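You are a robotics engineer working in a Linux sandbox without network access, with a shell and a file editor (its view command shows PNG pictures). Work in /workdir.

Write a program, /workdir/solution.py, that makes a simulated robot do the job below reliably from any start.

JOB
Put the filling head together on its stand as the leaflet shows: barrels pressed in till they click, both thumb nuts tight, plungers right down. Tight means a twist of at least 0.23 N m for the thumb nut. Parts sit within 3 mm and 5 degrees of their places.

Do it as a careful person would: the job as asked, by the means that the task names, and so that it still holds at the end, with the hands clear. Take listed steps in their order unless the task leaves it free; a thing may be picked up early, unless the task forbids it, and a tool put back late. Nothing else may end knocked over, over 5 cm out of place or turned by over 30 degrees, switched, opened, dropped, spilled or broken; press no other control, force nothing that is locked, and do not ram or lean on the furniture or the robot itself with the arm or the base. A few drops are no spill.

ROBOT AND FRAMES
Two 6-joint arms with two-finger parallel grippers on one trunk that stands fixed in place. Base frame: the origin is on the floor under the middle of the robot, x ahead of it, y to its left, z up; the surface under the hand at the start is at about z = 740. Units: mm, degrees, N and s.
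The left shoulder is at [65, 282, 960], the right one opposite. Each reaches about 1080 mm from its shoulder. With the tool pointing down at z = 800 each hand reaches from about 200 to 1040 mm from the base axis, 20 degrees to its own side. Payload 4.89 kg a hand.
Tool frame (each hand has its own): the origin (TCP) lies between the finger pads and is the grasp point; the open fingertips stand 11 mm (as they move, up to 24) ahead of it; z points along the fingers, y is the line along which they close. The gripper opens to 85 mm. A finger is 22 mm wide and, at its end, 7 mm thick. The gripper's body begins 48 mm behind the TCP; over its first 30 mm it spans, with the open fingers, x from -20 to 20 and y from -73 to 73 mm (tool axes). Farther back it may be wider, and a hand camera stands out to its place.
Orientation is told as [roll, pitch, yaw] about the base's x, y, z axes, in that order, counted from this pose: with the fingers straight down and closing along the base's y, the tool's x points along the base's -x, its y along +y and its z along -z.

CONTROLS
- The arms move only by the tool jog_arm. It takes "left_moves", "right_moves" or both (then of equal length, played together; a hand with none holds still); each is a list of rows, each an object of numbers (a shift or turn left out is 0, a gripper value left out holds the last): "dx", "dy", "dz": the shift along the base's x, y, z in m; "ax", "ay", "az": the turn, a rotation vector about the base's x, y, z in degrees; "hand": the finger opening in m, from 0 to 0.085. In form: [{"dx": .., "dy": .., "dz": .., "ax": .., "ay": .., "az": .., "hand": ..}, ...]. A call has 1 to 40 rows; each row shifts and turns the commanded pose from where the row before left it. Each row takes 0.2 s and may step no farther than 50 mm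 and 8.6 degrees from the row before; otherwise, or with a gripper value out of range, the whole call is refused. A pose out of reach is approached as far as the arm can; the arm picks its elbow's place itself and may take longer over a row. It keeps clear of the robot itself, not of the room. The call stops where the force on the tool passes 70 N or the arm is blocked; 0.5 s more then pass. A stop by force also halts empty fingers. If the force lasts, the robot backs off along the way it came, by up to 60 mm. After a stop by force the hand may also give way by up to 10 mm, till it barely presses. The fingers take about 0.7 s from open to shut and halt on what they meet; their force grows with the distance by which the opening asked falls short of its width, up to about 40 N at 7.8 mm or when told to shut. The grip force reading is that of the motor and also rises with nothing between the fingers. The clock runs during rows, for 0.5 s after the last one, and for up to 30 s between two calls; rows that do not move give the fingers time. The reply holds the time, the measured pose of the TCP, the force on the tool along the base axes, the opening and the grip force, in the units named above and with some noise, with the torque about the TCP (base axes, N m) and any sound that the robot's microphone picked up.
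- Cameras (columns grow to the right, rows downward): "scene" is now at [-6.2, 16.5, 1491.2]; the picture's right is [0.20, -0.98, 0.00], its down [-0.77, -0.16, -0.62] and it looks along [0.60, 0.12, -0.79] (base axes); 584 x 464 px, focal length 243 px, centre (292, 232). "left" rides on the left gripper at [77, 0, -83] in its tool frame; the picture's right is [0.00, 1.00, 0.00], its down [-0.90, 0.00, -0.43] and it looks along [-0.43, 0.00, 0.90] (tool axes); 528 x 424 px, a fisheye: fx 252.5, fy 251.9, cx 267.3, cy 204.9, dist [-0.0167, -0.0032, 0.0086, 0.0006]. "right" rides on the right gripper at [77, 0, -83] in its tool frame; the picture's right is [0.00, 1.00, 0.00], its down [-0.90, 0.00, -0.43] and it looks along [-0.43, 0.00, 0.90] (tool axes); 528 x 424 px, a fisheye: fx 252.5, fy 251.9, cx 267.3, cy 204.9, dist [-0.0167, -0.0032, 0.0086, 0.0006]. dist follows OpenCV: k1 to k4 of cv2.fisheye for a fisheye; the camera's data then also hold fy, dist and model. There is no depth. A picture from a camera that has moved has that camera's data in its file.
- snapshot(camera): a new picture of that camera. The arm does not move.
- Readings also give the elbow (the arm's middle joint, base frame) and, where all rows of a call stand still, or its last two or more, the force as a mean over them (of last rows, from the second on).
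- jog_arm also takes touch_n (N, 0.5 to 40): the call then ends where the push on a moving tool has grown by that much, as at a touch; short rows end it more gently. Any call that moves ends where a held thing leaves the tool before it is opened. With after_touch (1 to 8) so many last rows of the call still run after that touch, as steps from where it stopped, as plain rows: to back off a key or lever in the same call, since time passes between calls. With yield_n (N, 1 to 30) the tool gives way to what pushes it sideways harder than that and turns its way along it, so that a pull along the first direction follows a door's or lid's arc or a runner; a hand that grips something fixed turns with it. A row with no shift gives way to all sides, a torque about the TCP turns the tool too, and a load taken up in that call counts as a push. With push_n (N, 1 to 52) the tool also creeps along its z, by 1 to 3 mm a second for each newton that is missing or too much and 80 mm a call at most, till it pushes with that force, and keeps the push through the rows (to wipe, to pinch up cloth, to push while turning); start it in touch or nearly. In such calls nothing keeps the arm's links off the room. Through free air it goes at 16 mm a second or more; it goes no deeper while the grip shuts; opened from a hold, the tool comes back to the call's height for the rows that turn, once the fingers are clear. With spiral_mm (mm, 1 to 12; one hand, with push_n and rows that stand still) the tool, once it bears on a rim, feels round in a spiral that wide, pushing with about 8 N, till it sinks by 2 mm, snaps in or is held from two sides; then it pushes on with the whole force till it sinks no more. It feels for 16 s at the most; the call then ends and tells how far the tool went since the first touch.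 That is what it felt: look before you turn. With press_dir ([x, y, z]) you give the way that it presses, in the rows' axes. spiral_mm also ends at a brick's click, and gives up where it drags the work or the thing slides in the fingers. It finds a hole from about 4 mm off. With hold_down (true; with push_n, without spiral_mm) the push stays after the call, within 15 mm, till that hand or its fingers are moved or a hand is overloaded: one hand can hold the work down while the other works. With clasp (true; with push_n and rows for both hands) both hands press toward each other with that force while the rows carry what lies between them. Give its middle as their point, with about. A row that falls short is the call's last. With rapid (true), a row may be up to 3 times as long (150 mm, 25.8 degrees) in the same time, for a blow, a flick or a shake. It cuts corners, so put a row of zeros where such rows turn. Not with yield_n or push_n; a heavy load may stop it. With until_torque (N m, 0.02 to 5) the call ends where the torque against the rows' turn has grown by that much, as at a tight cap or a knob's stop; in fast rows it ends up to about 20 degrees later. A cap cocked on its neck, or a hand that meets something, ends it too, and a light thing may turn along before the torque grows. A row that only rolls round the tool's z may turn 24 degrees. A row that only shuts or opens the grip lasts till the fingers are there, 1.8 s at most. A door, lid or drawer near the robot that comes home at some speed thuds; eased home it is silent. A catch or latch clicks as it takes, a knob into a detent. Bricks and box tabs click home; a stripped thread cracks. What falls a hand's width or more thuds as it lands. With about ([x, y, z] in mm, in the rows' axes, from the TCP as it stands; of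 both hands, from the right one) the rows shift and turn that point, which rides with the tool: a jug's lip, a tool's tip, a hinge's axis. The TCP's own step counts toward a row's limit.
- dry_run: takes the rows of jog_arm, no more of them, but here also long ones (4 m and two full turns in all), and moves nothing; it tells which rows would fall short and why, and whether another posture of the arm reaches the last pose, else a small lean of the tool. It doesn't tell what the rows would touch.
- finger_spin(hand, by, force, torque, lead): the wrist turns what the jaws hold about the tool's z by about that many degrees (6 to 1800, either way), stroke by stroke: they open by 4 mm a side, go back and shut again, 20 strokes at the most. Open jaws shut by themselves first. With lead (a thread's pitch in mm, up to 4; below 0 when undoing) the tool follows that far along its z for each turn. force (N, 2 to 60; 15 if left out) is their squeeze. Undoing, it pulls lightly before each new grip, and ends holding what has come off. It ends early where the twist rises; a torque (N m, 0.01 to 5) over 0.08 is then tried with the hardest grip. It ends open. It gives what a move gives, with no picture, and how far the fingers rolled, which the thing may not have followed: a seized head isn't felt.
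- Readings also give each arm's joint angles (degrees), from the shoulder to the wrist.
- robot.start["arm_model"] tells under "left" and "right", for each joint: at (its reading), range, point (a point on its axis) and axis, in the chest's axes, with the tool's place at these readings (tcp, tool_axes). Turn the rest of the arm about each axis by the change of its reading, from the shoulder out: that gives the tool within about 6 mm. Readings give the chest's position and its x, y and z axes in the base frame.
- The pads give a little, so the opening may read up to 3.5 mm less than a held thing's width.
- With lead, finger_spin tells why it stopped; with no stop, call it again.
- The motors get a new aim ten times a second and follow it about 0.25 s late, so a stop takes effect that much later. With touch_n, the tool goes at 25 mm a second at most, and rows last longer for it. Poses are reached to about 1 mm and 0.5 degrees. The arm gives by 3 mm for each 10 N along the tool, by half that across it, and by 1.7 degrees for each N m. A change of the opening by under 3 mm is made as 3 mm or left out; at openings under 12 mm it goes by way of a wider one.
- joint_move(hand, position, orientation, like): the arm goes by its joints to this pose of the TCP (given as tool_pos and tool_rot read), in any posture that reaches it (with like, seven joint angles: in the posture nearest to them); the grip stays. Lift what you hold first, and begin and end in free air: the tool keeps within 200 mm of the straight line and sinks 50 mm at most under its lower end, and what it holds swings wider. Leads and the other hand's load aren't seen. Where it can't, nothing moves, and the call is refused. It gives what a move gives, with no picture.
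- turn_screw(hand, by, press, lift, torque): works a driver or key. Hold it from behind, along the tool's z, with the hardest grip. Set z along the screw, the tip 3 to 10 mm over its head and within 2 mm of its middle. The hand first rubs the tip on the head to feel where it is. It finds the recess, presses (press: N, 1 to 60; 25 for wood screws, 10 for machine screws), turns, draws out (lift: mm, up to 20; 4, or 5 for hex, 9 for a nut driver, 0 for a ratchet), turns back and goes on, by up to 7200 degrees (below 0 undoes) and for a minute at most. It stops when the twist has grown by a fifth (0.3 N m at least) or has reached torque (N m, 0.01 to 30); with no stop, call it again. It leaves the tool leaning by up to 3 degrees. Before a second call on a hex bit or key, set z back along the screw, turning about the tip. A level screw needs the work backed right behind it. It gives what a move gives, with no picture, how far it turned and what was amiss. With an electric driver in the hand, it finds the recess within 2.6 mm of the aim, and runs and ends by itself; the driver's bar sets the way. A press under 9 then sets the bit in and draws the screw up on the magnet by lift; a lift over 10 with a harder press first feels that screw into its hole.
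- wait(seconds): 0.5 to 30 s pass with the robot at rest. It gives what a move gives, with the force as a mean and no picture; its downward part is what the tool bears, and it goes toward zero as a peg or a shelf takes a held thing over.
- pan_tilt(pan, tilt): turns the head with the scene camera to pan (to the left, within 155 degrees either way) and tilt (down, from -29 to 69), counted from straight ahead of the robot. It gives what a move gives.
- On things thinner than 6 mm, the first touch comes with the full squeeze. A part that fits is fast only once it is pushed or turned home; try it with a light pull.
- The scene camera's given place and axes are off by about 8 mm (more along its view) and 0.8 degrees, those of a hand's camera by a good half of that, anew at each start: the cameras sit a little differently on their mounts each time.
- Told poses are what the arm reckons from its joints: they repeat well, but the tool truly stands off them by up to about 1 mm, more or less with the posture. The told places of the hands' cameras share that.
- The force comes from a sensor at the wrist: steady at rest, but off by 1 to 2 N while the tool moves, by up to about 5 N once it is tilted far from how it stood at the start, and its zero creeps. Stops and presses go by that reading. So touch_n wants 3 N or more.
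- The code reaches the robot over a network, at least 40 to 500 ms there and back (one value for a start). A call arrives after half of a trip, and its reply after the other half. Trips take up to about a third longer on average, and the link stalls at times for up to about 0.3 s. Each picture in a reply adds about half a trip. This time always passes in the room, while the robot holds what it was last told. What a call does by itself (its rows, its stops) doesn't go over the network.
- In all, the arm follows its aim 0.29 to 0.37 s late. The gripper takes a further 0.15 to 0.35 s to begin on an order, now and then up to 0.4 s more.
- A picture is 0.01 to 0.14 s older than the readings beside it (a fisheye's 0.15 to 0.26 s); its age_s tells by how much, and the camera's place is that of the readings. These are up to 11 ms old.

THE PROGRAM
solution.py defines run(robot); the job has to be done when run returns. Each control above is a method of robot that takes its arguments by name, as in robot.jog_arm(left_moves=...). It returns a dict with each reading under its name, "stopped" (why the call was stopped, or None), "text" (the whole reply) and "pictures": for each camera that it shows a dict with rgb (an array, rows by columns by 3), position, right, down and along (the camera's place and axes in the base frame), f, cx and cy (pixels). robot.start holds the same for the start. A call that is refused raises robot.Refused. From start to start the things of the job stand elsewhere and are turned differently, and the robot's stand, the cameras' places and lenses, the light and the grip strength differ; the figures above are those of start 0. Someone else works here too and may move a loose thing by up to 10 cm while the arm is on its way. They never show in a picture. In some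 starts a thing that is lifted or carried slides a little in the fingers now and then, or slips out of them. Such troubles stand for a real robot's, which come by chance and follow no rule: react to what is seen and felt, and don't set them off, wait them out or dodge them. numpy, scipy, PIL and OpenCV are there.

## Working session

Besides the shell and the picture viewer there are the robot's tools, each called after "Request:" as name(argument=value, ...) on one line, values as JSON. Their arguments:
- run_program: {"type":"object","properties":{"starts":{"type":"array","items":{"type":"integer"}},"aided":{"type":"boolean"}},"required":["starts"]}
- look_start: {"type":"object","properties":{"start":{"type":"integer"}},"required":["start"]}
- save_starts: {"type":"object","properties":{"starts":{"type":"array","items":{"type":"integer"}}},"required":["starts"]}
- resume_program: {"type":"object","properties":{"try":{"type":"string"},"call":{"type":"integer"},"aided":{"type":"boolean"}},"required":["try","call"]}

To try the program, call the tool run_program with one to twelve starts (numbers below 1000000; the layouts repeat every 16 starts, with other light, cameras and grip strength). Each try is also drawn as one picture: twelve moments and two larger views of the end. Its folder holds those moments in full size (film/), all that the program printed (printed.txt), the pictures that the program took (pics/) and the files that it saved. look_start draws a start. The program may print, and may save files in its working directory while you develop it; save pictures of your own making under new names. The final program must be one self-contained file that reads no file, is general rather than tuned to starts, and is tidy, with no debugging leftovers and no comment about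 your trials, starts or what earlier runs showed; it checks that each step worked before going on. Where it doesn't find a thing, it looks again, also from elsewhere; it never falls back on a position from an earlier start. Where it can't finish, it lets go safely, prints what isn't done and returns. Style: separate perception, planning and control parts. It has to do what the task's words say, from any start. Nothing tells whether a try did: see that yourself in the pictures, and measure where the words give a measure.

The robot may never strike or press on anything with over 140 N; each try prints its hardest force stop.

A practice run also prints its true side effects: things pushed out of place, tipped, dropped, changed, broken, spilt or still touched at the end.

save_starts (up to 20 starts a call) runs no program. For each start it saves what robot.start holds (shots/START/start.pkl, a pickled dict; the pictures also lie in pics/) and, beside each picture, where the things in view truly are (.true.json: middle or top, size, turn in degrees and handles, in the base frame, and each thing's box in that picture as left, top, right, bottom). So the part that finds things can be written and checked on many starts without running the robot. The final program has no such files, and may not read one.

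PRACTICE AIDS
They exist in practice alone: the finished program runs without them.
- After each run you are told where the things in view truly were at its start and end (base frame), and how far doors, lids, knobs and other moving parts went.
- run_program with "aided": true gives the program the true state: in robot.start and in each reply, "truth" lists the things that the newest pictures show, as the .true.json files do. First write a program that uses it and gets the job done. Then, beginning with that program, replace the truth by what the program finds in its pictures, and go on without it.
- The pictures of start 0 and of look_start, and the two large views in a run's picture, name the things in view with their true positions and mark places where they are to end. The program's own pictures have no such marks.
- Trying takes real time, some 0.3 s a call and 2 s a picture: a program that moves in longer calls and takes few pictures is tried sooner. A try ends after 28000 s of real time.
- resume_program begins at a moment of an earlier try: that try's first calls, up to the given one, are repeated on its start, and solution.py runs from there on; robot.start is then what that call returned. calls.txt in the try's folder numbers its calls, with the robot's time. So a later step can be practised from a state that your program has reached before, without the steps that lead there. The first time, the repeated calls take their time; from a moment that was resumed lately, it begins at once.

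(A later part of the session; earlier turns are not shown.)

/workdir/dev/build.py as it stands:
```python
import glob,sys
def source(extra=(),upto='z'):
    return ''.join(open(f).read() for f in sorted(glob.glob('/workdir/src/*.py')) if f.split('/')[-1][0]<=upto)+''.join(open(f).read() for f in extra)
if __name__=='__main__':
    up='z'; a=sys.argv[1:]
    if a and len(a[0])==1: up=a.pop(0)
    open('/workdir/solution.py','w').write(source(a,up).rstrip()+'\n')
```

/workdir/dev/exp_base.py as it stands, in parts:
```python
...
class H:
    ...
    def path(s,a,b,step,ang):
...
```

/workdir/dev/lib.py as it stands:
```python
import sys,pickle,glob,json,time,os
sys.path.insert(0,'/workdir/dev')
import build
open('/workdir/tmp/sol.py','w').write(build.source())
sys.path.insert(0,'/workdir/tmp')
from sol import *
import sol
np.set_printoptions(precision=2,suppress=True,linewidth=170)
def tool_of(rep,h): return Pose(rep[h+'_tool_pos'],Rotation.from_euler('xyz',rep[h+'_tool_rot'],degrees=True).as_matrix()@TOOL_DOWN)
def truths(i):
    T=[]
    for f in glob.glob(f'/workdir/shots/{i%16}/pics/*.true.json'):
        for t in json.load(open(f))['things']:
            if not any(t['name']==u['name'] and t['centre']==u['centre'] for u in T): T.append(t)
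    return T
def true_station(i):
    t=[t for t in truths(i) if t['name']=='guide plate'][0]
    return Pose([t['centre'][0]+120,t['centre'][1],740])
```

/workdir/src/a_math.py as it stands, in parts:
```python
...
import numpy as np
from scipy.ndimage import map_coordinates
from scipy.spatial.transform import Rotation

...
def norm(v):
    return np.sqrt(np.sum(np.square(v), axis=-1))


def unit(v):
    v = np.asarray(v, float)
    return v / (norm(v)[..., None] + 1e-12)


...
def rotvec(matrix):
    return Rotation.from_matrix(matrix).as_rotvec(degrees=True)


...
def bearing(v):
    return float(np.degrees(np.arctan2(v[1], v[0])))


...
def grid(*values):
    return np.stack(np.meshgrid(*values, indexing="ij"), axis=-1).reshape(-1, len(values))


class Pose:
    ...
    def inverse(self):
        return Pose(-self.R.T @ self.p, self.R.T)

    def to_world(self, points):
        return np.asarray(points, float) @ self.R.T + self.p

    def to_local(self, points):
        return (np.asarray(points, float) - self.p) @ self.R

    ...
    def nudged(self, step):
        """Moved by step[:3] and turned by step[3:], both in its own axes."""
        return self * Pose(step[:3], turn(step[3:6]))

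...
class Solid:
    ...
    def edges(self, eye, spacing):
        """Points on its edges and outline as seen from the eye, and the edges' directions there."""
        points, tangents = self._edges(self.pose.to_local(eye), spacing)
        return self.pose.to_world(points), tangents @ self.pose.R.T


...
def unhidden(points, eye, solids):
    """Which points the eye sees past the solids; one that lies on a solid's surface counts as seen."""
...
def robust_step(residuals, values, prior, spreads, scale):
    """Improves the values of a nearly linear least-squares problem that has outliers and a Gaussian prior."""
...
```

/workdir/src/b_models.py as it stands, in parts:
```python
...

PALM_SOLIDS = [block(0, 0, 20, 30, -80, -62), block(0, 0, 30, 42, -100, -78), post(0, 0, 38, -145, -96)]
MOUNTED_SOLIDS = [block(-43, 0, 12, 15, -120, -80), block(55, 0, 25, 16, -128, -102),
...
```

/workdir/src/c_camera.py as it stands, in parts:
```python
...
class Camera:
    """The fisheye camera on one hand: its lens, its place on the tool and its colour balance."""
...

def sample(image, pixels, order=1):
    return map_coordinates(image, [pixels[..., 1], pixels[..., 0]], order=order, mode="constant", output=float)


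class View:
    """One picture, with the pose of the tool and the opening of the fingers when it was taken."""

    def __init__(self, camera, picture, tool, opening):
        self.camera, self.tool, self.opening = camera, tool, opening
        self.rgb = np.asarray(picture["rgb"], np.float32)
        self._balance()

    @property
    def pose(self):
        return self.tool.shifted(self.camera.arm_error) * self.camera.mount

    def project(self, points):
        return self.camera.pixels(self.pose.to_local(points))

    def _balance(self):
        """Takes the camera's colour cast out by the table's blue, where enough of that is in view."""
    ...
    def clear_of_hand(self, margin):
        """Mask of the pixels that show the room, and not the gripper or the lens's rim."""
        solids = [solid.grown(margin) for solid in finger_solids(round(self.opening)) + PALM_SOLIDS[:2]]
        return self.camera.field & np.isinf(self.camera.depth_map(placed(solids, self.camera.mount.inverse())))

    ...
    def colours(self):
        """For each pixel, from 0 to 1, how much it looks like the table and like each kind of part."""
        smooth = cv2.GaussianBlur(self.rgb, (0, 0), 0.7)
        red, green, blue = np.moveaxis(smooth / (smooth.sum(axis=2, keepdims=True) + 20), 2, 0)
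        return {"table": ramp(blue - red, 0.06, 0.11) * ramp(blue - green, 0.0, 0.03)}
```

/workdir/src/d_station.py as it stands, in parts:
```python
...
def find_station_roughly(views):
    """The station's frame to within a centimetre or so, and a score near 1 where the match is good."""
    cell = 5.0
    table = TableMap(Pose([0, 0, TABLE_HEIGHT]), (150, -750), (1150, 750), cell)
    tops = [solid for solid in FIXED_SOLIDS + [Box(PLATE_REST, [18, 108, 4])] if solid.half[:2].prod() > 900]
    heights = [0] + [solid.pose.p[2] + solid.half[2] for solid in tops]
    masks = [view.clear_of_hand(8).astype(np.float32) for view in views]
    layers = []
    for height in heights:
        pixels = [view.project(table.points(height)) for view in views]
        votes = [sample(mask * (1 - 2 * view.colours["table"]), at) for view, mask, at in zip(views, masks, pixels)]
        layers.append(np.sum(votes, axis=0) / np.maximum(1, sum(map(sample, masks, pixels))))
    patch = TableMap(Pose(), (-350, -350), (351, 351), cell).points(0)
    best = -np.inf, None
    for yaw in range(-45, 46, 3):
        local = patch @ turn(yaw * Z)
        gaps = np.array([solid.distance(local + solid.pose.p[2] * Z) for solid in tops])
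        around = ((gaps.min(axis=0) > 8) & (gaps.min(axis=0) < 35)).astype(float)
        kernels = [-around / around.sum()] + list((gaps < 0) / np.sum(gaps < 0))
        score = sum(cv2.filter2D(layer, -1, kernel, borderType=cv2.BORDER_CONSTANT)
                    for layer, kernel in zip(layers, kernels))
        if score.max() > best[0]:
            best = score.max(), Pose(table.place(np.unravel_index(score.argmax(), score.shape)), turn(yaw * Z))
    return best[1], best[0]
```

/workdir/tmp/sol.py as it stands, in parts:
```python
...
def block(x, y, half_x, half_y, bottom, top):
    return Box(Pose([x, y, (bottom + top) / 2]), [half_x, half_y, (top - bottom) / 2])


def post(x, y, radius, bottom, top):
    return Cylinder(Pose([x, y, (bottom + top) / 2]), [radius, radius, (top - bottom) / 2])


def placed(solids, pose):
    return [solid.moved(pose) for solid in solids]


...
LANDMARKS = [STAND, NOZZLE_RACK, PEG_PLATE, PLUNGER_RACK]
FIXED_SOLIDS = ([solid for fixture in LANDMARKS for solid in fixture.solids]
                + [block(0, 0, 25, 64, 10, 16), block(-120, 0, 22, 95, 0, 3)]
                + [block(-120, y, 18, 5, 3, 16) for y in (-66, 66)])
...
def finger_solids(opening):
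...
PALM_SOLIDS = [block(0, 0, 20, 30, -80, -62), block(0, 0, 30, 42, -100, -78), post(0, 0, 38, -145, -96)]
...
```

View /workdir/tmp/a.png

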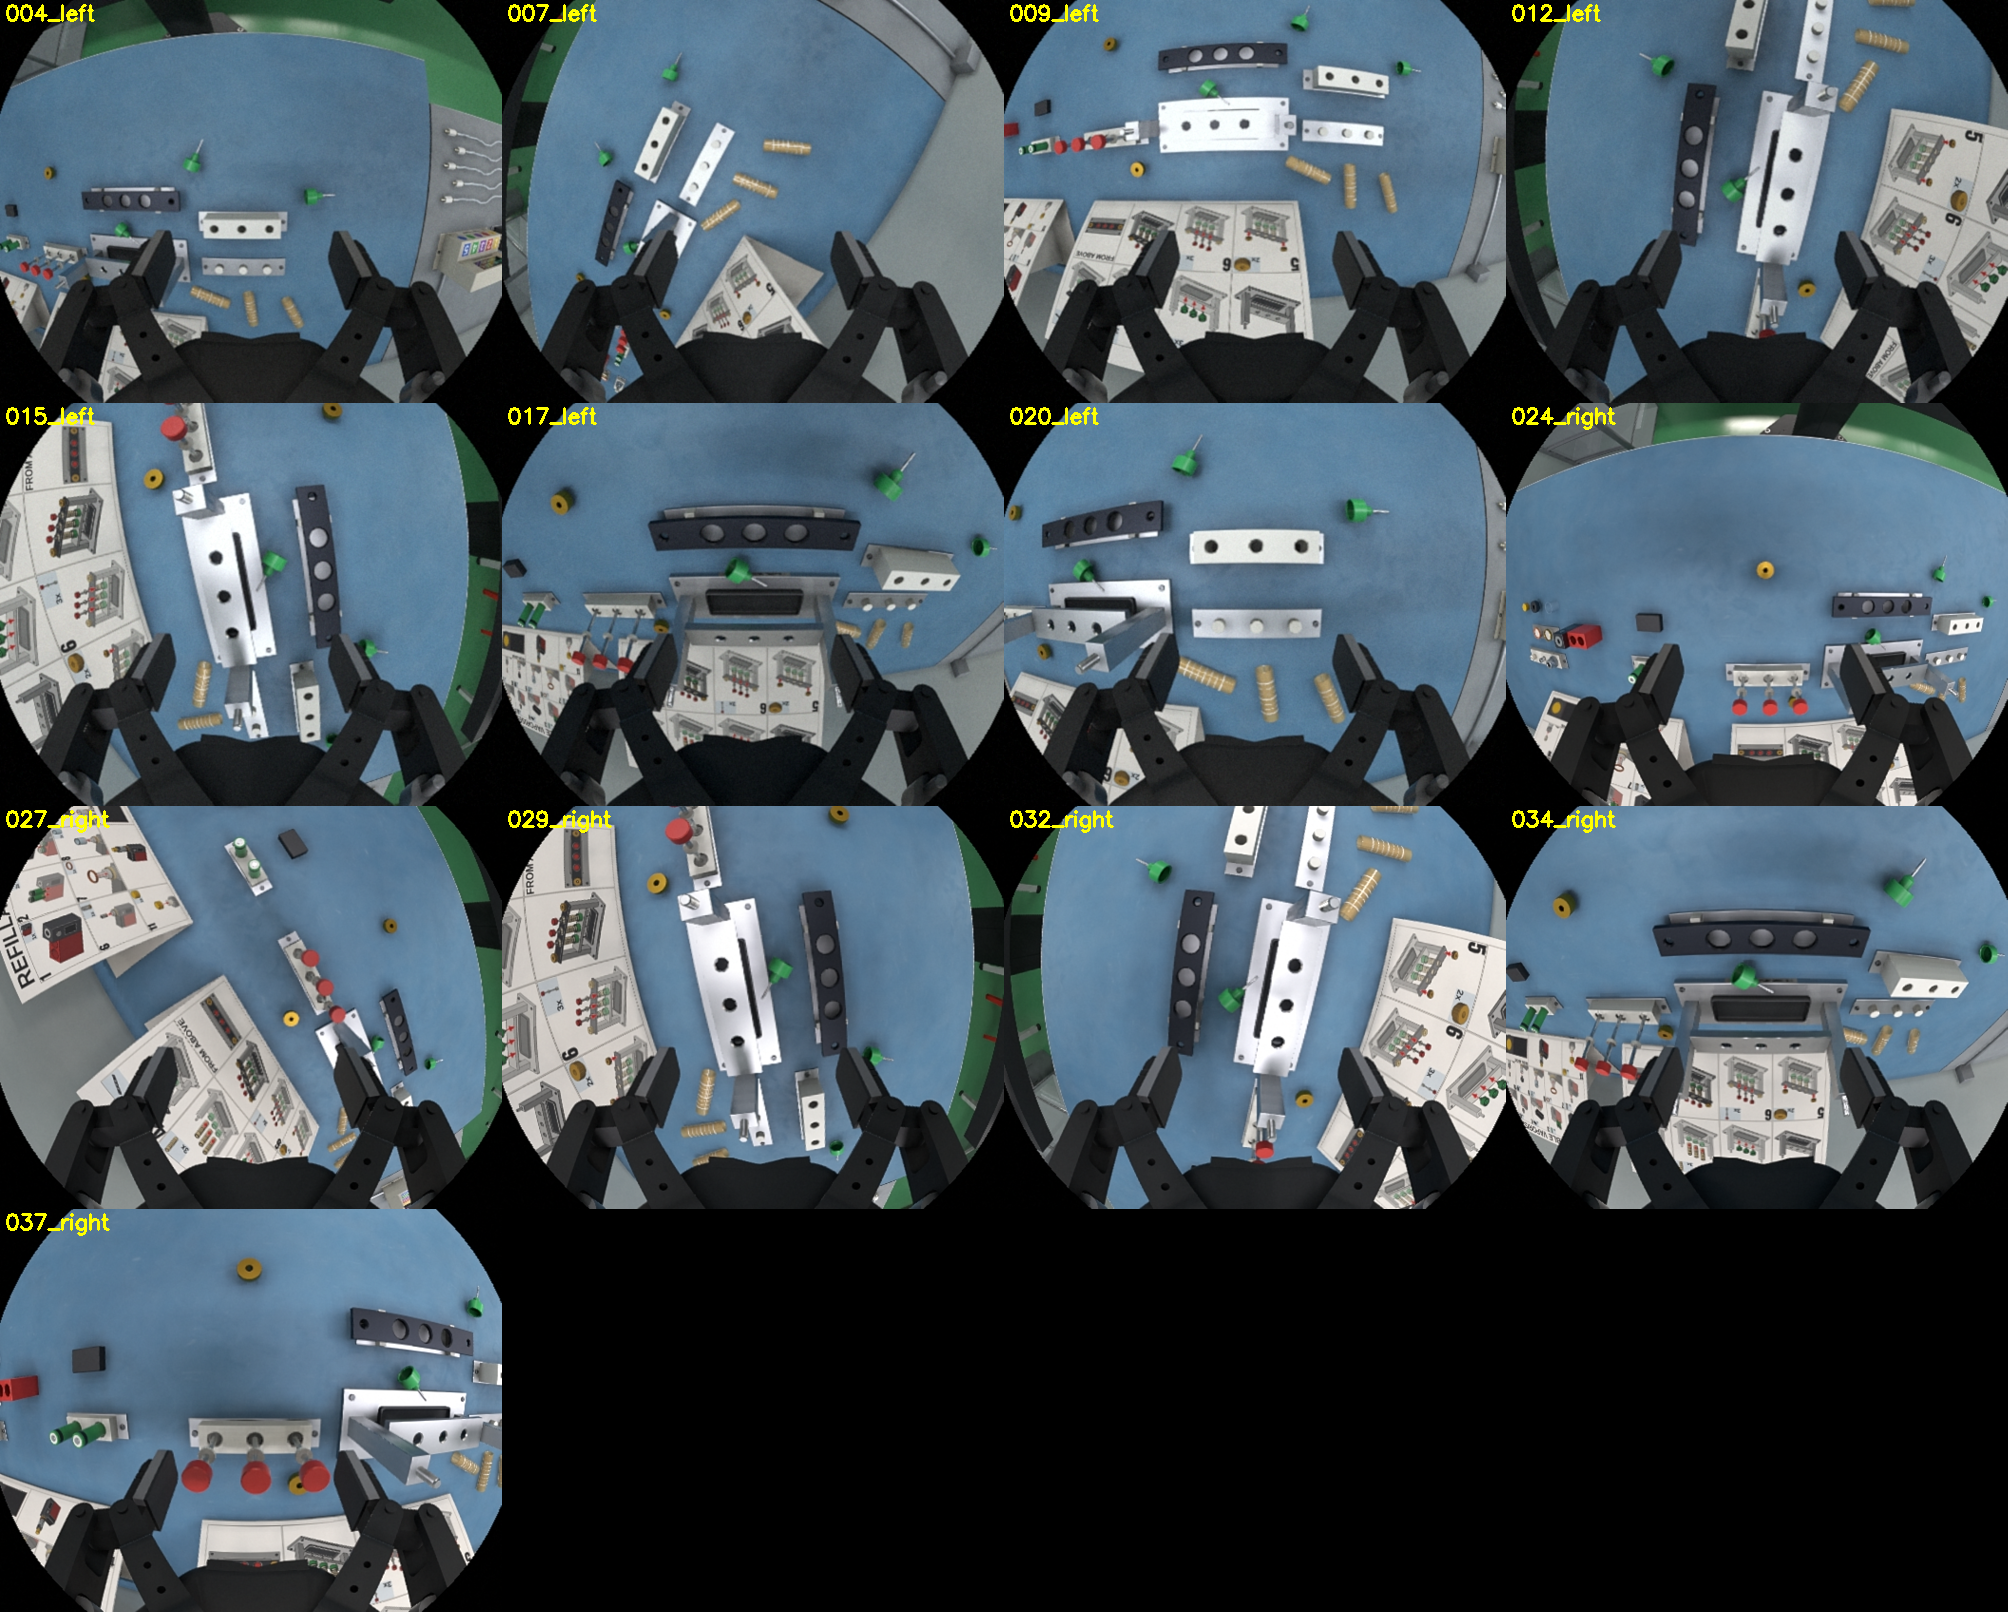

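```bash
cd /workdir && python3 - <<'E'
s=open('src/c_camera.py').read()
a=s.index('def sample('); b=s.index('class View:')
s=s[:a]+'''def sample(image, pixels, how=cv2.INTER_LINEAR):
    """The image's values at the pixels; zero outside it."""
    flat = pixels.reshape(-1, 2).astype(np.float32)
    padded = np.resize(flat, (len(flat) // 1024 + 1, 1024, 2))
    values = cv2.remap(np.asarray(image, np.float32), padded, None, how).reshape(-1, *image.shape[2:])
    return values[:len(flat)].reshape(*pixels.shape[:-1], *image.shape[2:])


'''+s[b:]
s=s.replace('''        self._balance()

''','''        self._balance()
        self.rgb = cv2.GaussianBlur(self.rgb, (0, 0), 0.7)

''')
s=s.replace('''        smooth = cv2.GaussianBlur(self.rgb, (0, 0), 0.7)
        red, green, blue = np.moveaxis(smooth / (smooth.sum(axis=2, keepdims=True) + 20), 2, 0)''','''        red, green, blue = np.moveaxis(self.rgb / (self.rgb.sum(axis=2, keepdims=True) + 20), 2, 0)''')
s=s.rstrip('\n')+'''


class EdgeMatch:
    """Points on a model's edges, and where those edges are found in one view."""

    STEP = 0.25

    def __init__(self, view, points, tangents, usable):
        """The points are where the edges are expected; usable masks the pixels that may be searched."""
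        self.view = view
        pixels = view.project(points)
        along = view.project(points + 0.5 * tangents) - pixels
        self.index = np.flatnonzero((sample(usable, pixels) > 0.99) & (norm(along) > 0.08))
        self.pixels = pixels[self.index]
        self.normals = unit(along[self.index]) @ [[0, 1], [-1, 0]]

    def keep(self, mask):
        self.index, self.pixels, self.normals = self.index[mask], self.pixels[mask], self.normals[mask]

    def _contrast(self, reach):
        offsets = np.arange(-reach - 0.5, reach + 0.6, self.STEP)
        line = sample(self.view.rgb, self.pixels[:, None] + offsets[:, None] * self.normals[:, None], cv2.INTER_CUBIC)
        return offsets[2:-2], norm(line[:, 4:] - line[:, :-4])

    def slide(self, reach):
        """Shifts all points together to where they lie on the most edges."""
        offsets, contrast = self._contrast(1.5 * reach)
        shifts = grid(*[np.arange(-reach, reach + 0.1, 0.75)] * 2)
        columns = np.round((self.normals @ shifts.T - offsets[0]) / self.STEP).astype(int)
        support = np.take_along_axis(np.sqrt(np.minimum(contrast, 60)), columns, axis=1)
        self.pixels = self.pixels + shifts[support.sum(axis=0).argmax()]

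    def snap(self, reach, least=10):
        """Moves each point across its edge onto the nearest strong step in the picture, or drops it."""
        offsets, contrast = self._contrast(reach)
        before, middle, after = contrast[:, :-2], contrast[:, 1:-1], contrast[:, 2:]
        merit = middle * (middle > after) * (middle >= before) * np.exp(-0.5 * (offsets[1:-1] / reach) ** 2)
        best = np.arange(len(merit)), merit.argmax(axis=1)
        fine = (before[best] - after[best]) / (before[best] - 2 * middle[best] + after[best] - 1e-6) / 2
        self.pixels = self.pixels + (offsets[best[1] + 1] + self.STEP * fine)[:, None] * self.normals
        self.keep(merit[best] > least)

    def errors(self, points, pose):
        """In pixels across the edges, for these model points seen by the camera at this pose."""
        shown = self.view.camera.pixels(pose.to_local(points[self.index]))
        return np.sum((shown - self.pixels) * self.normals, axis=1)


def visible_edges(solids, eye, hiders, spacing):
    points, tangents = map(np.vstack, zip(*[solid.edges(eye, spacing) for solid in solids]))
    seen = unhidden(points, eye, hiders)
    return points[seen], tangents[seen]


'''
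open('src/c_camera.py','w').write(s)
s=open('src/a_math.py').read().replace('from scipy.ndimage import map_coordinates\n','')
open('src/a_math.py','w').write(s)
s=open('src/d_station.py').read()
s=s.replace("view.clear_of_hand(8).astype(np.float32)","view.clear_of_hand(8)")
s+='''def calibrate(views, rough):
    """Fits the station's frame and the cameras' mounts to the fixtures' edges.

    Returns the frame and, for the worse camera, the share of the expected edges that lie within a pixel.
    """
    cameras = list(dict.fromkeys(view.camera for view in views))
    mounts = [camera.mount for camera in cameras]
    spreads = [30, 30, 3, 5] + [7, 7, 7, 0.5, 0.5, 0.5, 0.4, 0.4, 0.4] * len(cameras)
    values = np.zeros(len(spreads))

    def apply(trial):
        for camera, mount, own in zip(cameras, mounts, trial[4:].reshape(-1, 9)):
            camera.mount, camera.arm_error = mount.nudged(own), own[6:]
        return rough.nudged(np.r_[trial[:3], 0, 0, trial[3]])

    def residuals(trial):
        frame = apply(trial)
        return np.concatenate([match.errors(points, frame.inverse() * match.view.pose) for match, points, _ in found])

    for slide, reach in ((15, 2), (8, 2), (4, 2), (0, 2), (0, 1.5)):
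        station, found = apply(values), []
        usable = {camera: next(view for view in views if view.camera is camera).clear_of_hand(2 + slide / 3)
                  for camera in cameras}
        for view, fixture in product(views, LANDMARKS):
            points, tangents = visible_edges(fixture.solids + fixture.holes, station.to_local(view.pose.p), FIXED_SOLIDS, 5)
            match = EdgeMatch(view, station.to_world(points), tangents @ station.R.T, usable[view.camera])
            expected = len(match.index)
            if expected > 40:
                if slide:
                    match.slide(slide)
                match.snap(reach)
                found.append((match, points, expected))
        if not found:
            return rough, 0.0
        values = robust_step(residuals, values, 0, spreads, 0.4 + slide / 12)
    station, tally = apply(values), {camera: np.array([0, 1]) for camera in cameras}
    for match, points, expected in found:
        tally[match.view.camera] += np.sum(np.abs(match.errors(points, station.inverse() * match.view.pose)) < 1), expected
    return station, min(hits / expected for hits, expected in tally.values())


'''
open('src/d_station.py','w').write(s)
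E
cat >> dev/lib.py <<'E'
def survey(i,ks=range(7),with_start=True):
    d=pickle.load(open(glob.glob(f'/workdir/runs/0[01][09]_start{i}/survey.pkl')[0],'rb')); s=d['start']
    cams={h:Camera(s['pictures'][h],tool_of(s,h)) for h in('left','right')}
    V0=[View(cams[h],s['pictures'][h],tool_of(s,h),85) for h in cams]
    V=[View(cams[x['h']],x['pic'],tool_of(x['rep'],x['h']),85) for x in d['shots'] if x['k'] in ks]
    T=truths(i)
    for x in d['shots']:
        for t in x['truth']:
            if not any(t['name']==u['name'] and norm(np.subtract(t['centre'],u['centre']))<3 for u in T): T.append(t)
    return s,cams,V0,V,T
E
cat > dev/t_cal.py <<'E'
from lib import *
rng=np.random.default_rng(0)
for i in map(int,sys.argv[2:]):
    s,cams,V0,V,T=survey(i,eval(sys.argv[1])); t=time.time(); m0={h:c.mount for h,c in cams.items()}
    st,q=calibrate(V,true_station(i).nudged(np.r_[rng.uniform(-9,9,2),0,0,0,rng.uniform(-2,2)]))
    print(i,st.p-true_station(i).p,round(bearing(st.R[:,0]),2),round(q,2),*[np.r_[(m0[h].inverse()*c.mount).p,rotvec(m0[h].R.T@c.mount.R),c.arm_error].round(1) for h,c in cams.items()],round(time.time()-t,1),flush=True)
    pickle.dump((st,{h:(c.mount,c.arm_error) for h,c in cams.items()}),open(f'tmp/cal{i}_{len(eval(sys.argv[1]))}.pkl','wb'))
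E
export OMP_NUM_THREADS=1; python3 dev/t_cal.py "range(7)" $(seq 0 15)
```

```text
0 [ 0.42 -0.   -0.43] -0.02 0.85 [-1.  -1.6  5.  -0.3  0.2 -0.1  0.2  0.1  0.2] [ 5.4  4.7 -8.8  0.1  0.4  0.1 -0.2 -0.1 -0.2] 3.0
1 [ 0.37 -0.28 -0.49] -0.0 0.83 [ 1.7 -2.4 12.4 -0.4  0.2  0.1 -0.2 -0.3  0. ] [-3.2 -4.5  2.2 -0.2 -0.1 -0.6  0.2  0.3 -0. ] 3.1
2 [ 0.02  0.35 -0.4 ] 0.13 0.75 [-1.6  1.3 -6.3 -0.6 -0.1 -0.6  0.8 -0.1  1.1] [-1.6  0.  -9.4  0.4 -0.1 -0.3 -0.8  0.1 -1.1] 2.9
3 [ 0.1   0.08 -0.91] -0.01 0.75 [ 2.3  1.6 -4.7 -0.3 -0.7 -0.5  0.2 -0.2 -0.9] [-2.7 -6.4  4.4  0.4  0.1 -0.  -0.2  0.2  0.9] 2.9
4 [-0.1   0.22 -0.52] 0.0 0.78 [-1.3 -3.3  2.2 -0.1  0.6 -0.1  0.3  0.1  0.9] [ 7.   2.1 -6.4 -0.4  0.1  0.1 -0.3 -0.1 -0.9] 3.0
5 [ 0.07  0.14 -0.38] -0.06 0.82 [ 0.3 -1.8 -3.2  0.3  0.3 -0.2 -0.  -0.1 -0.2] [ 2.4 -2.1 -3.7  0.1  0.5  0.   0.   0.1  0.2] 2.9
6 [ 0.17  0.01 -0.07] 0.04 0.88 [-5.3 -3.3 -9.5 -0.4  0.3 -0.2  0.3  0.1  0.1] [-2.1  3.2  6.3  0.   0.3 -0.1 -0.3 -0.1 -0.1] 3.0
7 [-0.17 -0.16 -1.39] -0.02 0.8 [-8.6  3.3 -8.1  0.4  0.2  0.5 -0.   0.6 -0. ] [-0.  -0.3 -3.6 -0.2  0.5  0.1  0.  -0.6  0. ] 2.9
8 [ 0.19  0.36 -0.07] 0.1 0.77 [ 1.1  2.1  4.8 -0.2 -0.1 -0.2 -0.4 -0.2  0. ] [ 2.8  7.4 -3.   0.2  0.   0.2  0.4  0.2 -0. ] 2.9
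9 [-0.05  0.19 -0.92] -0.01 0.79 [-1.4 -6.6  2.3  0.6 -0.5 -0.2  0.3  0.5 -0.4] [ 2.9  1.5 -4.1  0.1 -0.2  0.2 -0.3 -0.5  0.4] 2.7
10 [ 0.36 -0.62 -0.7 ] -0.01 0.85 [-0.2  1.8 -3.7  0.   0.1  0.1 -0.7  0.1  0.2] [-1.8 -1.8 -1.7  0.1  0.1 -0.3  0.7 -0.1 -0.2] 2.8
11 [-0.09 -0.21  0.67] 0.05 0.83 [ 0.8 -4.7  1.7 -0.2 -0.1 -0.2 -0.3 -0.4 -0.1] [ 5.5 -0.7 -9.5  0.2  0.2  0.1  0.3  0.4  0. ] 3.5
12 [ 0.04 -0.32 -1.11] -0.04 0.76 [-3.4 -4.8 -2.7 -0.4 -0.4 -0.1  0.3  0.2  0.5] [-1.  -2.6 -2.7 -0.3 -0.  -1.  -0.3 -0.2 -0.5] 3.0
13 [ 0.38  0.17 -0.5 ] 0.04 0.82 [ 2.4 -1.8  5.4 -0.3  0.2  0.  -0.1  0.  -0.2] [-1.6  1.6 -4.3 -0.   0.2 -0.6  0.1 -0.   0.2] 2.8
14 [-0.2   0.16 -0.98] -0.01 0.78 [ 0.1 -0.2 -8.4 -0.2 -0.1  0.1  0.1 -0.2  0.2] [-2.5 -8.   1.5 -0.2 -0.4 -0.1 -0.1  0.2 -0.2] 2.8
15 [-0.05 -0.1  -0.07] 0.01 0.83 [-1.1 -2.8  1.6 -0.3 -0.1  0.2  0.3  0.3  0.1] [ 3.6  1.9 11.9 -0.4  0.4 -0.  -0.3 -0.3 -0.1] 2.9
```

```bash
cd /workdir && cat >> dev/lib.py <<'E'
def calibrated(i,ks=range(7)):
    s,cams,V0,V,T=survey(i,ks); st,m=pickle.load(open(f'/workdir/tmp/cal{i}_7.pkl','rb'))
    for h,c in cams.items(): c.mount,c.arm_error=m[h]
    return s,cams,V0,V,T,st
def canvas(v,k=2): return cv2.resize(np.clip(v.rgb[:,:,::-1],0,255).astype(np.uint8),None,fx=k,fy=k,interpolation=cv2.INTER_CUBIC)
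def dots(im,px,k,col=(0,0,255),r=1):
    for p in px:
        if np.all(np.abs(p)<2000): cv2.circle(im,(int((p[0]+.5)*k),int((p[1]+.5)*k)),r,col,-1)
def sheet(ims,cols,out='/workdir/tmp/a.png'):
    h=max(i.shape[0] for i in ims); w=max(i.shape[1] for i in ims)
    ims=[cv2.copyMakeBorder(i,0,h-i.shape[0],0,w-i.shape[1],0) for i in ims]
    while len(ims)%cols: ims.append(np.zeros_like(ims[0]))
    cv2.imwrite(out,np.vstack([np.hstack(ims[i:i+cols]) for i in range(0,len(ims),cols)]))
E
python3 - <<'E'
import sys; sys.path.insert(0,'/workdir/dev')
from lib import *
ims=[]
for i in (1,7,11,14):
    s,cams,V0,V,T,st=calibrated(i,[1])
    for v in V:
        v.rgb=255*(np.clip(v.rgb,0,255)/255)**.6
        im=canvas(v,3); S=finger_solids(85)+PALM_SOLIDS
        P,_=visible_edges(S,v.camera.mount.p,S,1.5); dots(im,v.camera.pixels(v.camera.mount.to_local(P)),3,r=1); ims.append(im[660:,60:1000] )
sheet(ims[:6],2)
E
```

```text
(no output)
```

View /workdir/tmp/a.png

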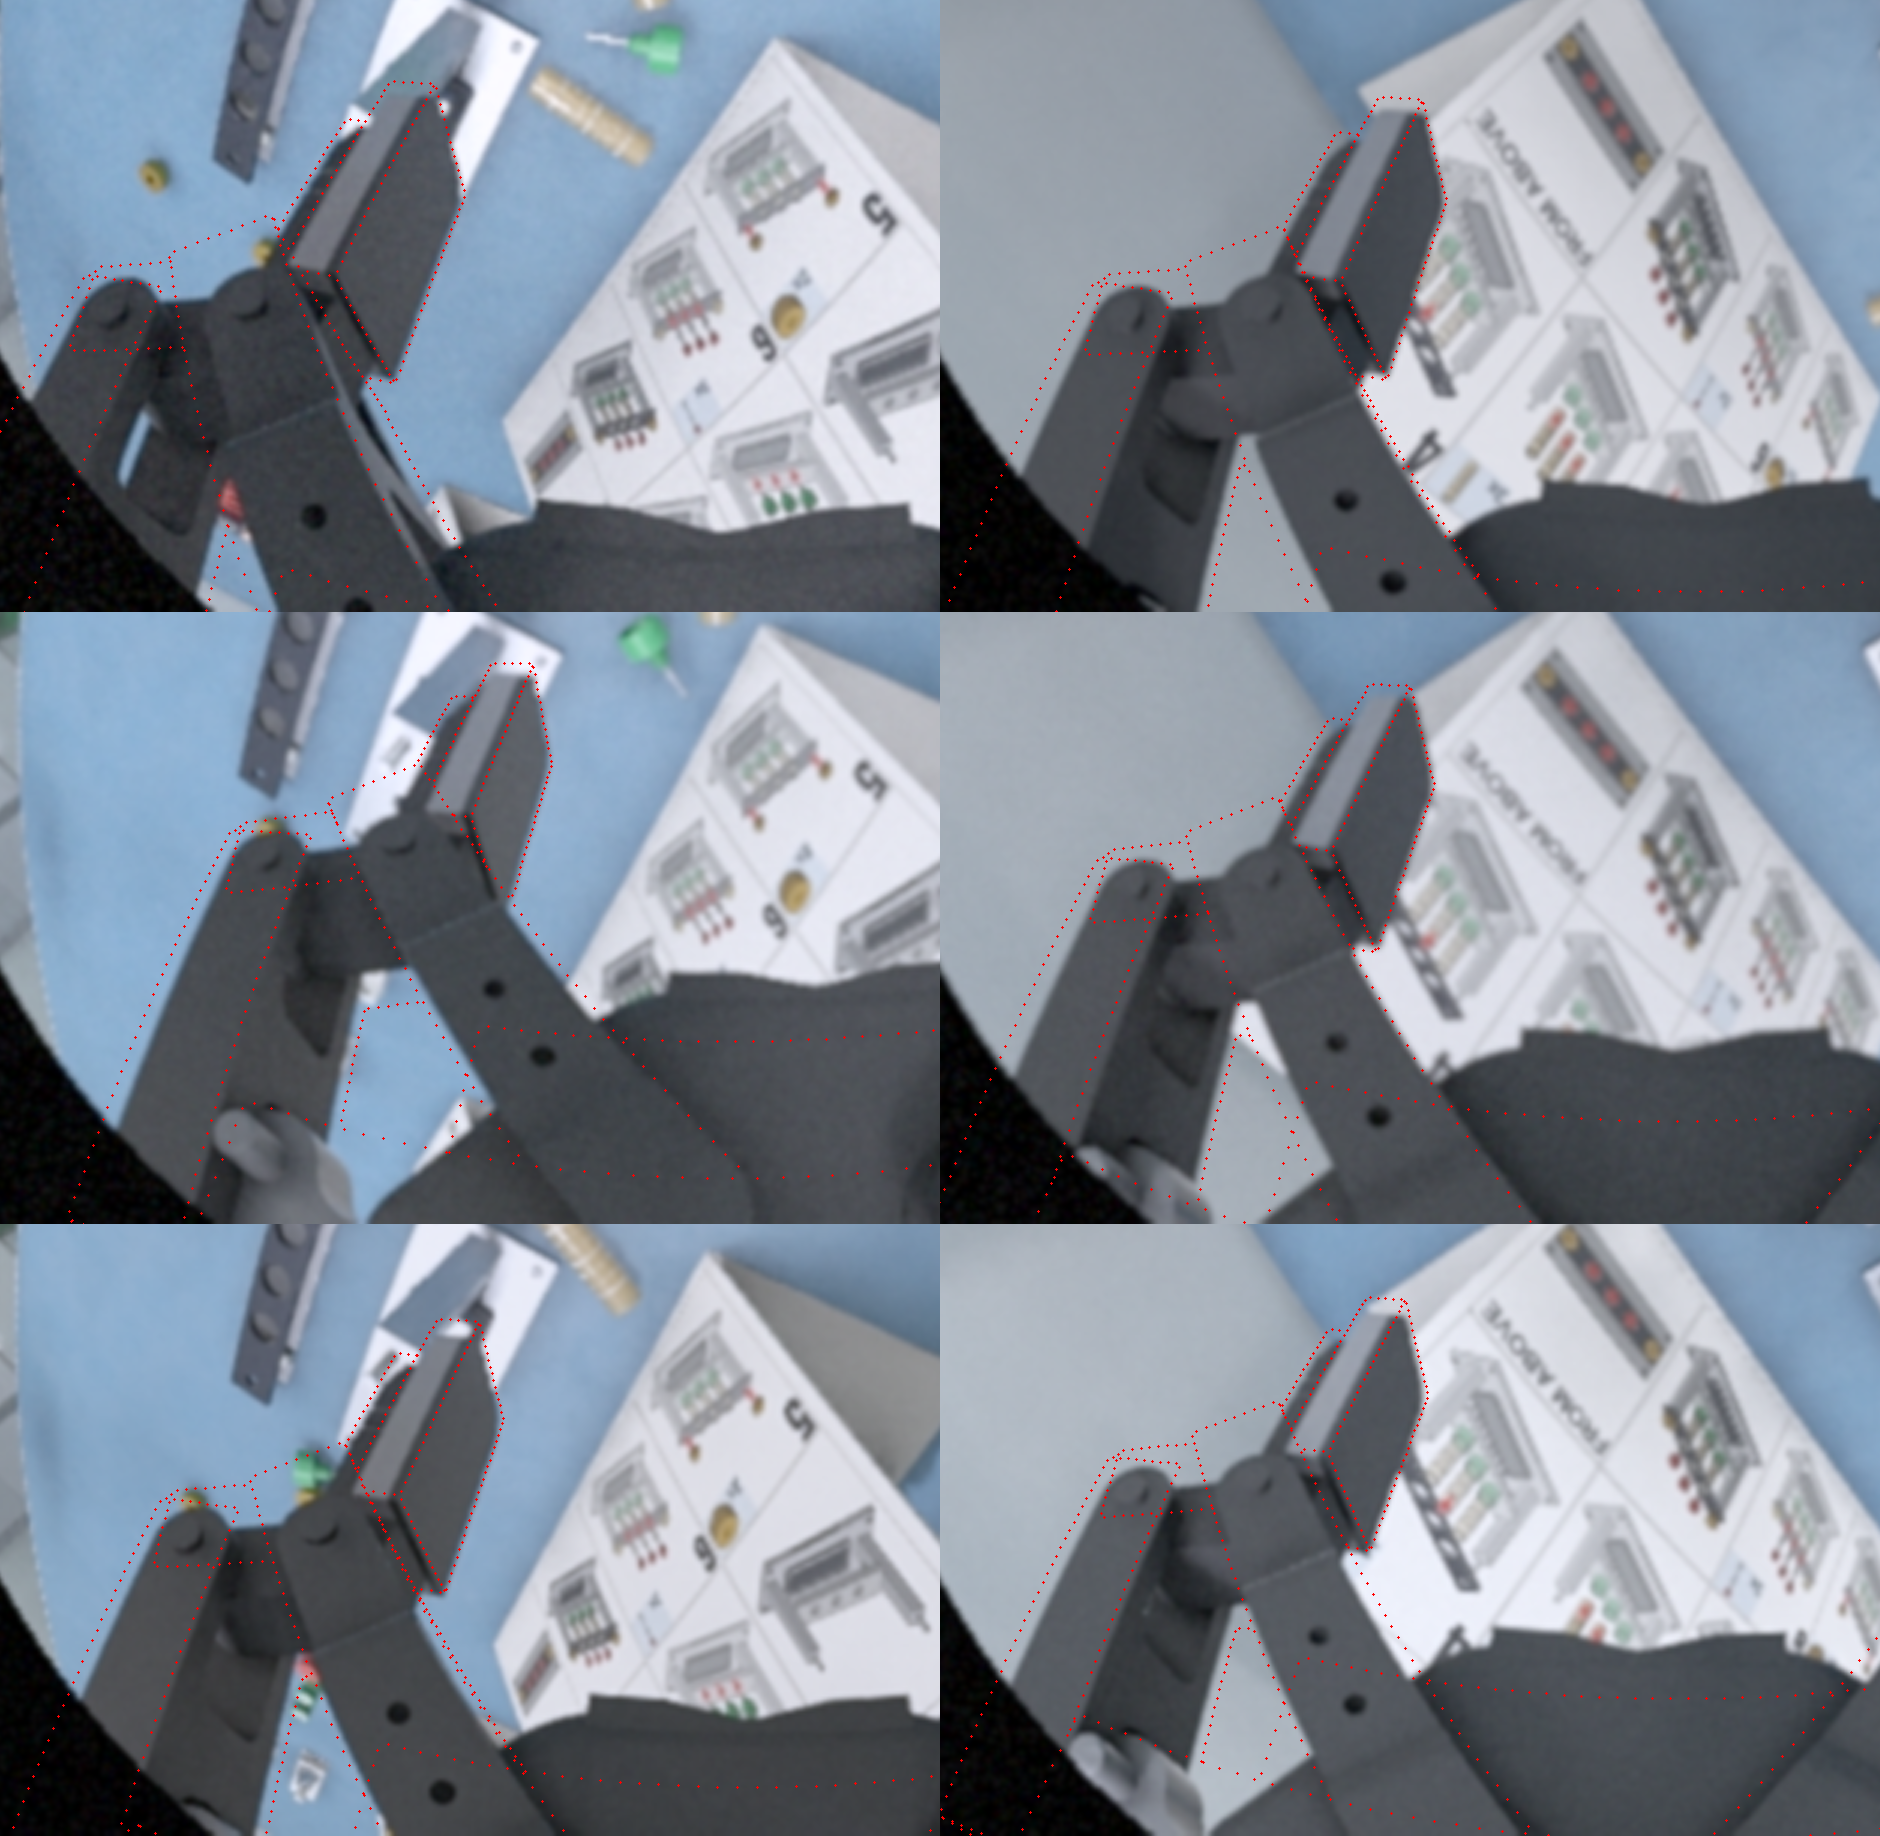

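```bash
cd /workdir && python3 - <<'E'
s=open('src/b_models.py').read()
s=s.replace("PALM_SOLIDS = [block(0, 0, 20, 30, -80, -62), block(0, 0, 30, 42, -100, -78), post(0, 0, 38, -145, -96)]","PALM_SOLIDS = [block(0, 0, 20, 20, -80, -50), block(0, 0, 25, 36, -100, -64), post(0, 0, 38, -145, -92)]")
open('src/b_models.py','w').write(s)
E
python3 - <<'E'
import sys; sys.path.insert(0,'/workdir/dev')
from lib import *
rows=[]; S={}
for i in range(16):
    s,cams,V0,V,T,st=calibrated(i); row=[]
    for name,n in(('filling nozzle',3),('dosing barrel',5),('thumb nut',4),('dosing plunger',1),('guide plate',2)):
        c=[]
        for t in T:
            if t['name']!=name: continue
            p=np.array(t['centre'])+(50*Z if 'plunger' in name else 0)+(70*Y if 'plate' in name else 0)
            for v in V:
                uv=v.project(p)
                if 40<uv[0]<490 and 30<uv[1]<225 and unhidden(p[None],v.pose.p,placed(FIXED_SOLIDS,st))[0]: c.append((norm(p-v.pose.p),v,uv))
        c.sort(key=lambda x:x[0]); c=c[:8]
        for k in np.linspace(0,len(c)-1,n).astype(int):
            _,v,uv=c[k]; row.append(cv2.resize(cv2.getRectSubPix(np.clip(v.rgb[:,:,::-1],0,255).astype(np.uint8),(60,60),tuple(uv)),(120,120),interpolation=cv2.INTER_CUBIC))
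    rows.append(np.hstack(row))
cv2.imwrite('tmp/a.png',np.vstack(rows))
E
```

```text
(no output)
```

View /workdir/tmp/a.png

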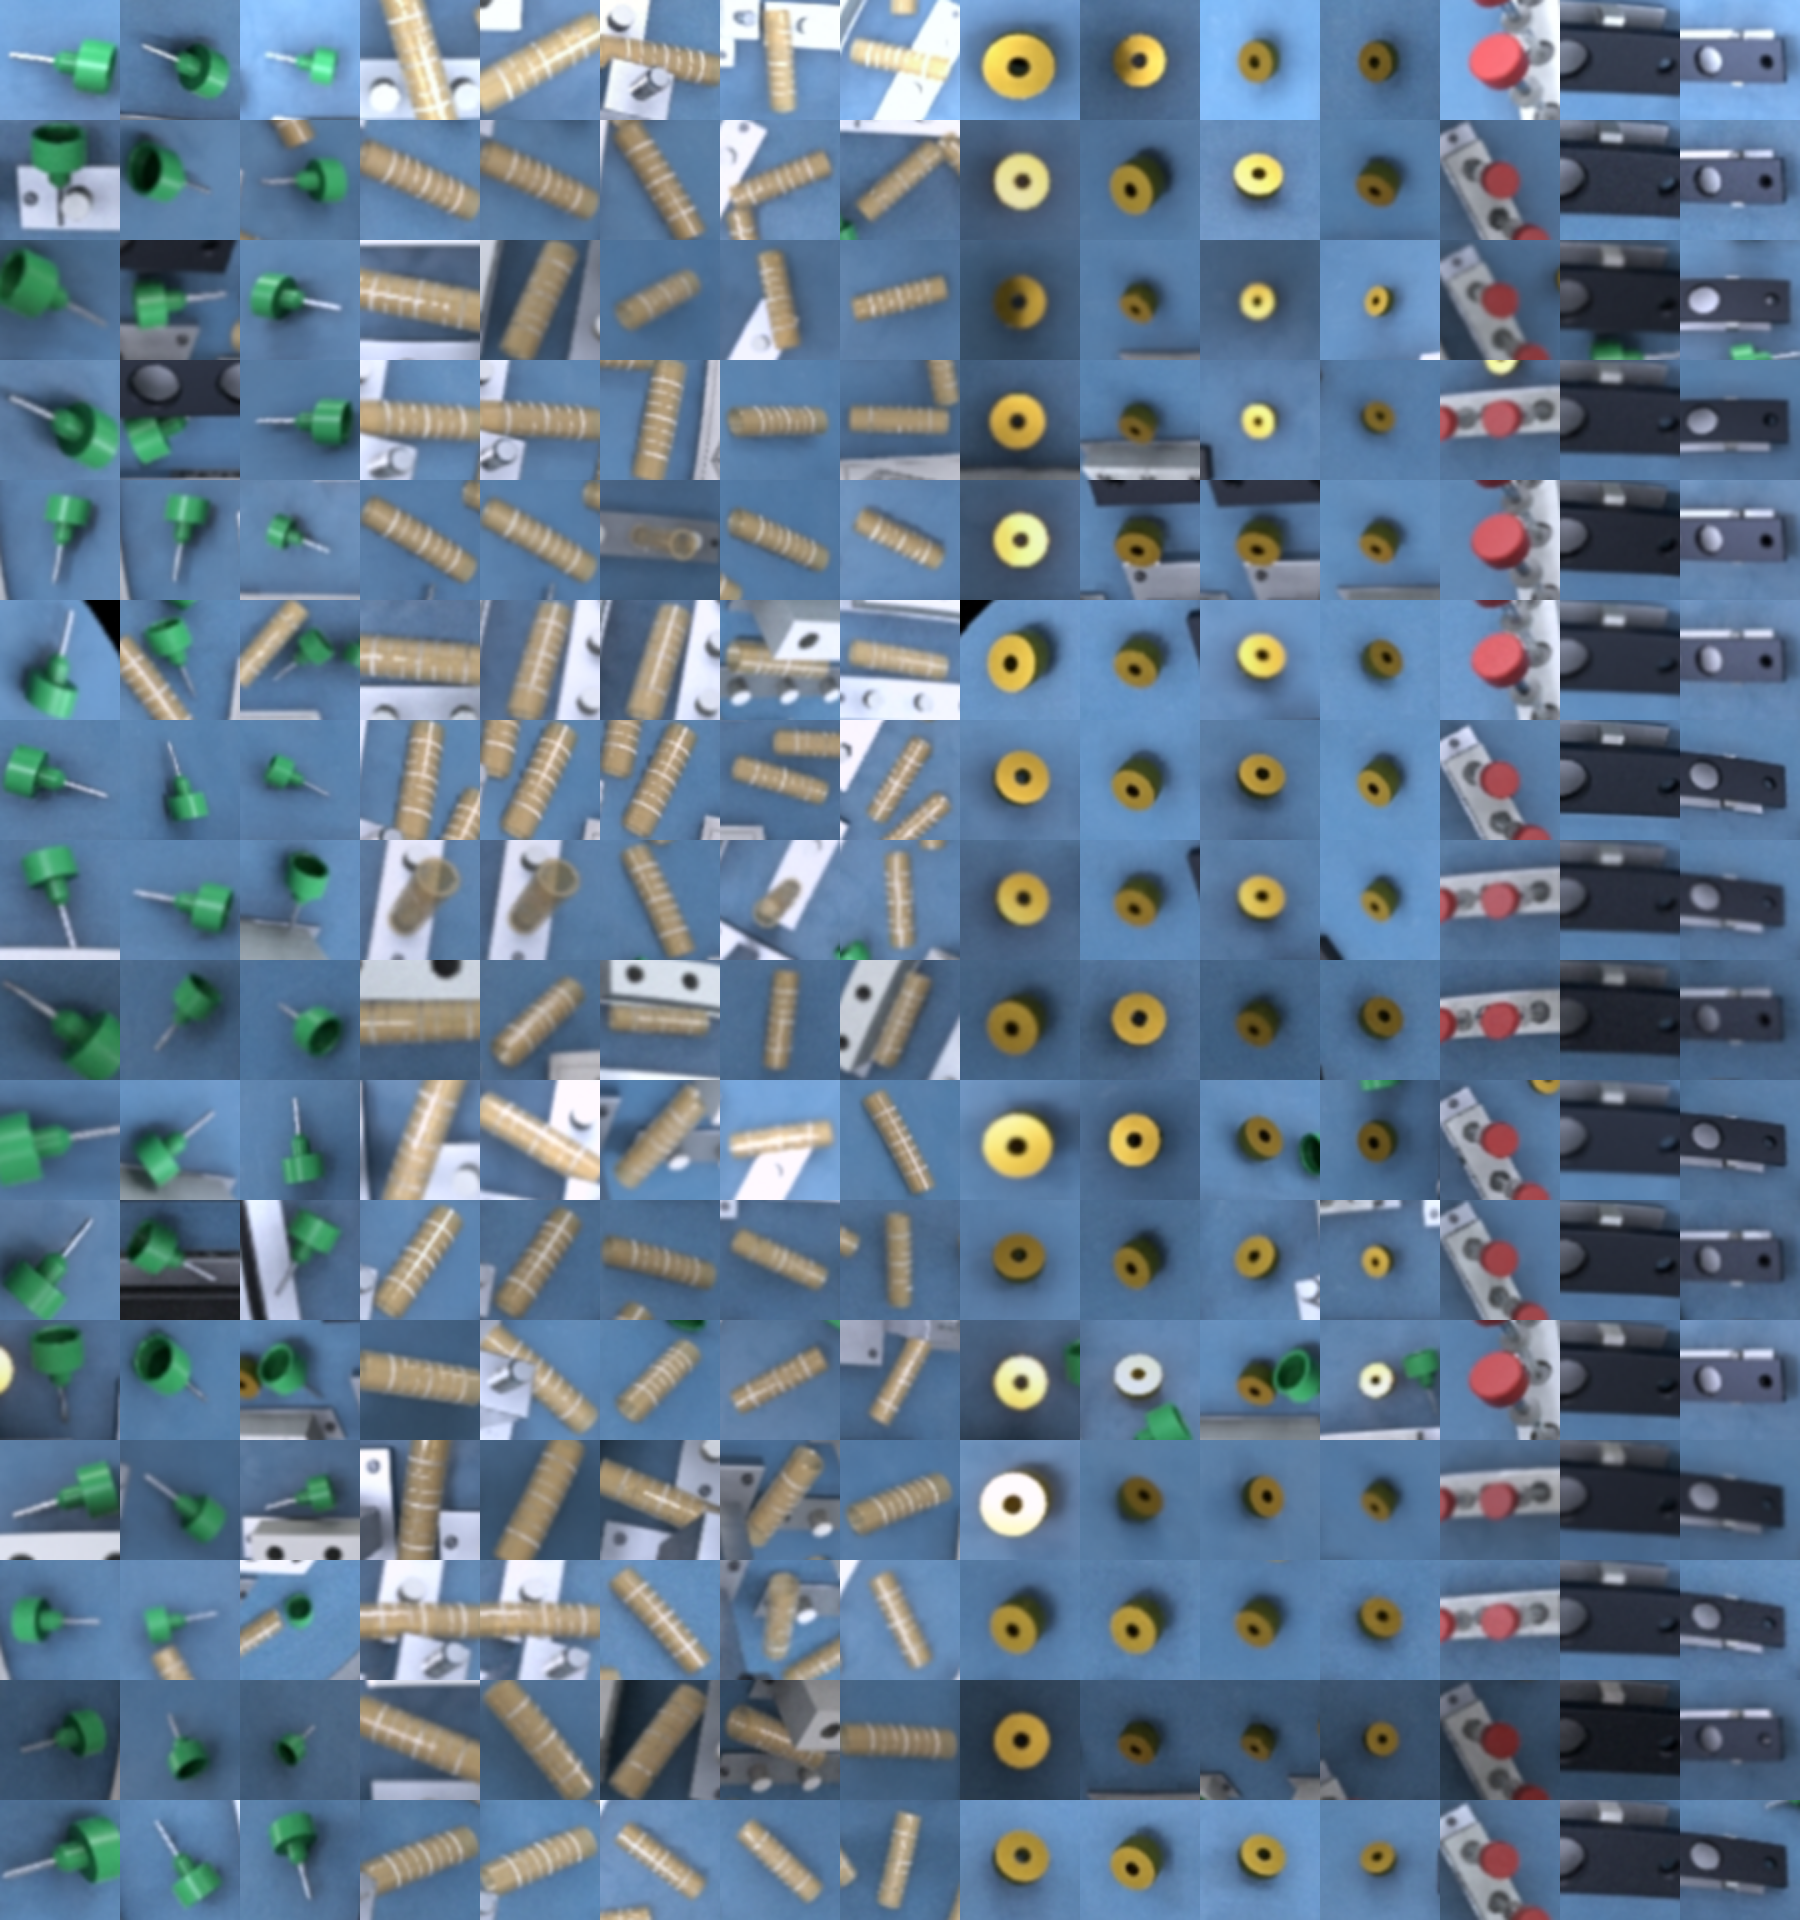

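```bash
cd /workdir && for r in 004 005 006 007; do echo $r $(cd runs/${r}_start0; ls *.pkl | sed 's/.pkl//'); done; python3 - <<'E'
import sys; sys.path.insert(0,'/workdir/dev')
from lib import *
ims=[]
for r,n in (('005','b_got'),('005','b_over'),('005','b_in'),('005','b_out'),('004','n0_over'),('004','n1_over'),('006','p_over'),('006','t_over'),('007','q_got'),('007','q_over'),('007','q_in'),('007','q_out')):
    f=glob.glob(f'runs/00?_start0/{n}.pkl')
    if not f: continue
    d=pickle.load(open(sorted(f)[-1],'rb')); im=d['pic']['rgb'][:,:,::-1].copy(); cv2.putText(im,n,(5,20),0,.7,(0,255,255),2); ims.append(im[:, 14:514])
sheet(ims,4)
E
```

```text
004 g28 g85 gside n0_got n0_in n0_out n0_over n0_pre n1_got n1_in n1_out n1_over n1_pre n2_got n2_pre
005 b_got b_in b_over b_pre b_pulled b_pushed
006 b_got b_in b_out b_over b_pre b_pulled b_pushed p_got p_in p_out p_over p_pre t_got t_in t_over t_pre t_spin0 t_spin1 t_spin2 t_spin3
007 q_got q_in q_out q_over q_pre t_spin4 t_tw u_in u_s0 u_s1 u_s2 u_s3 u_s4 u_s5 u_t
```

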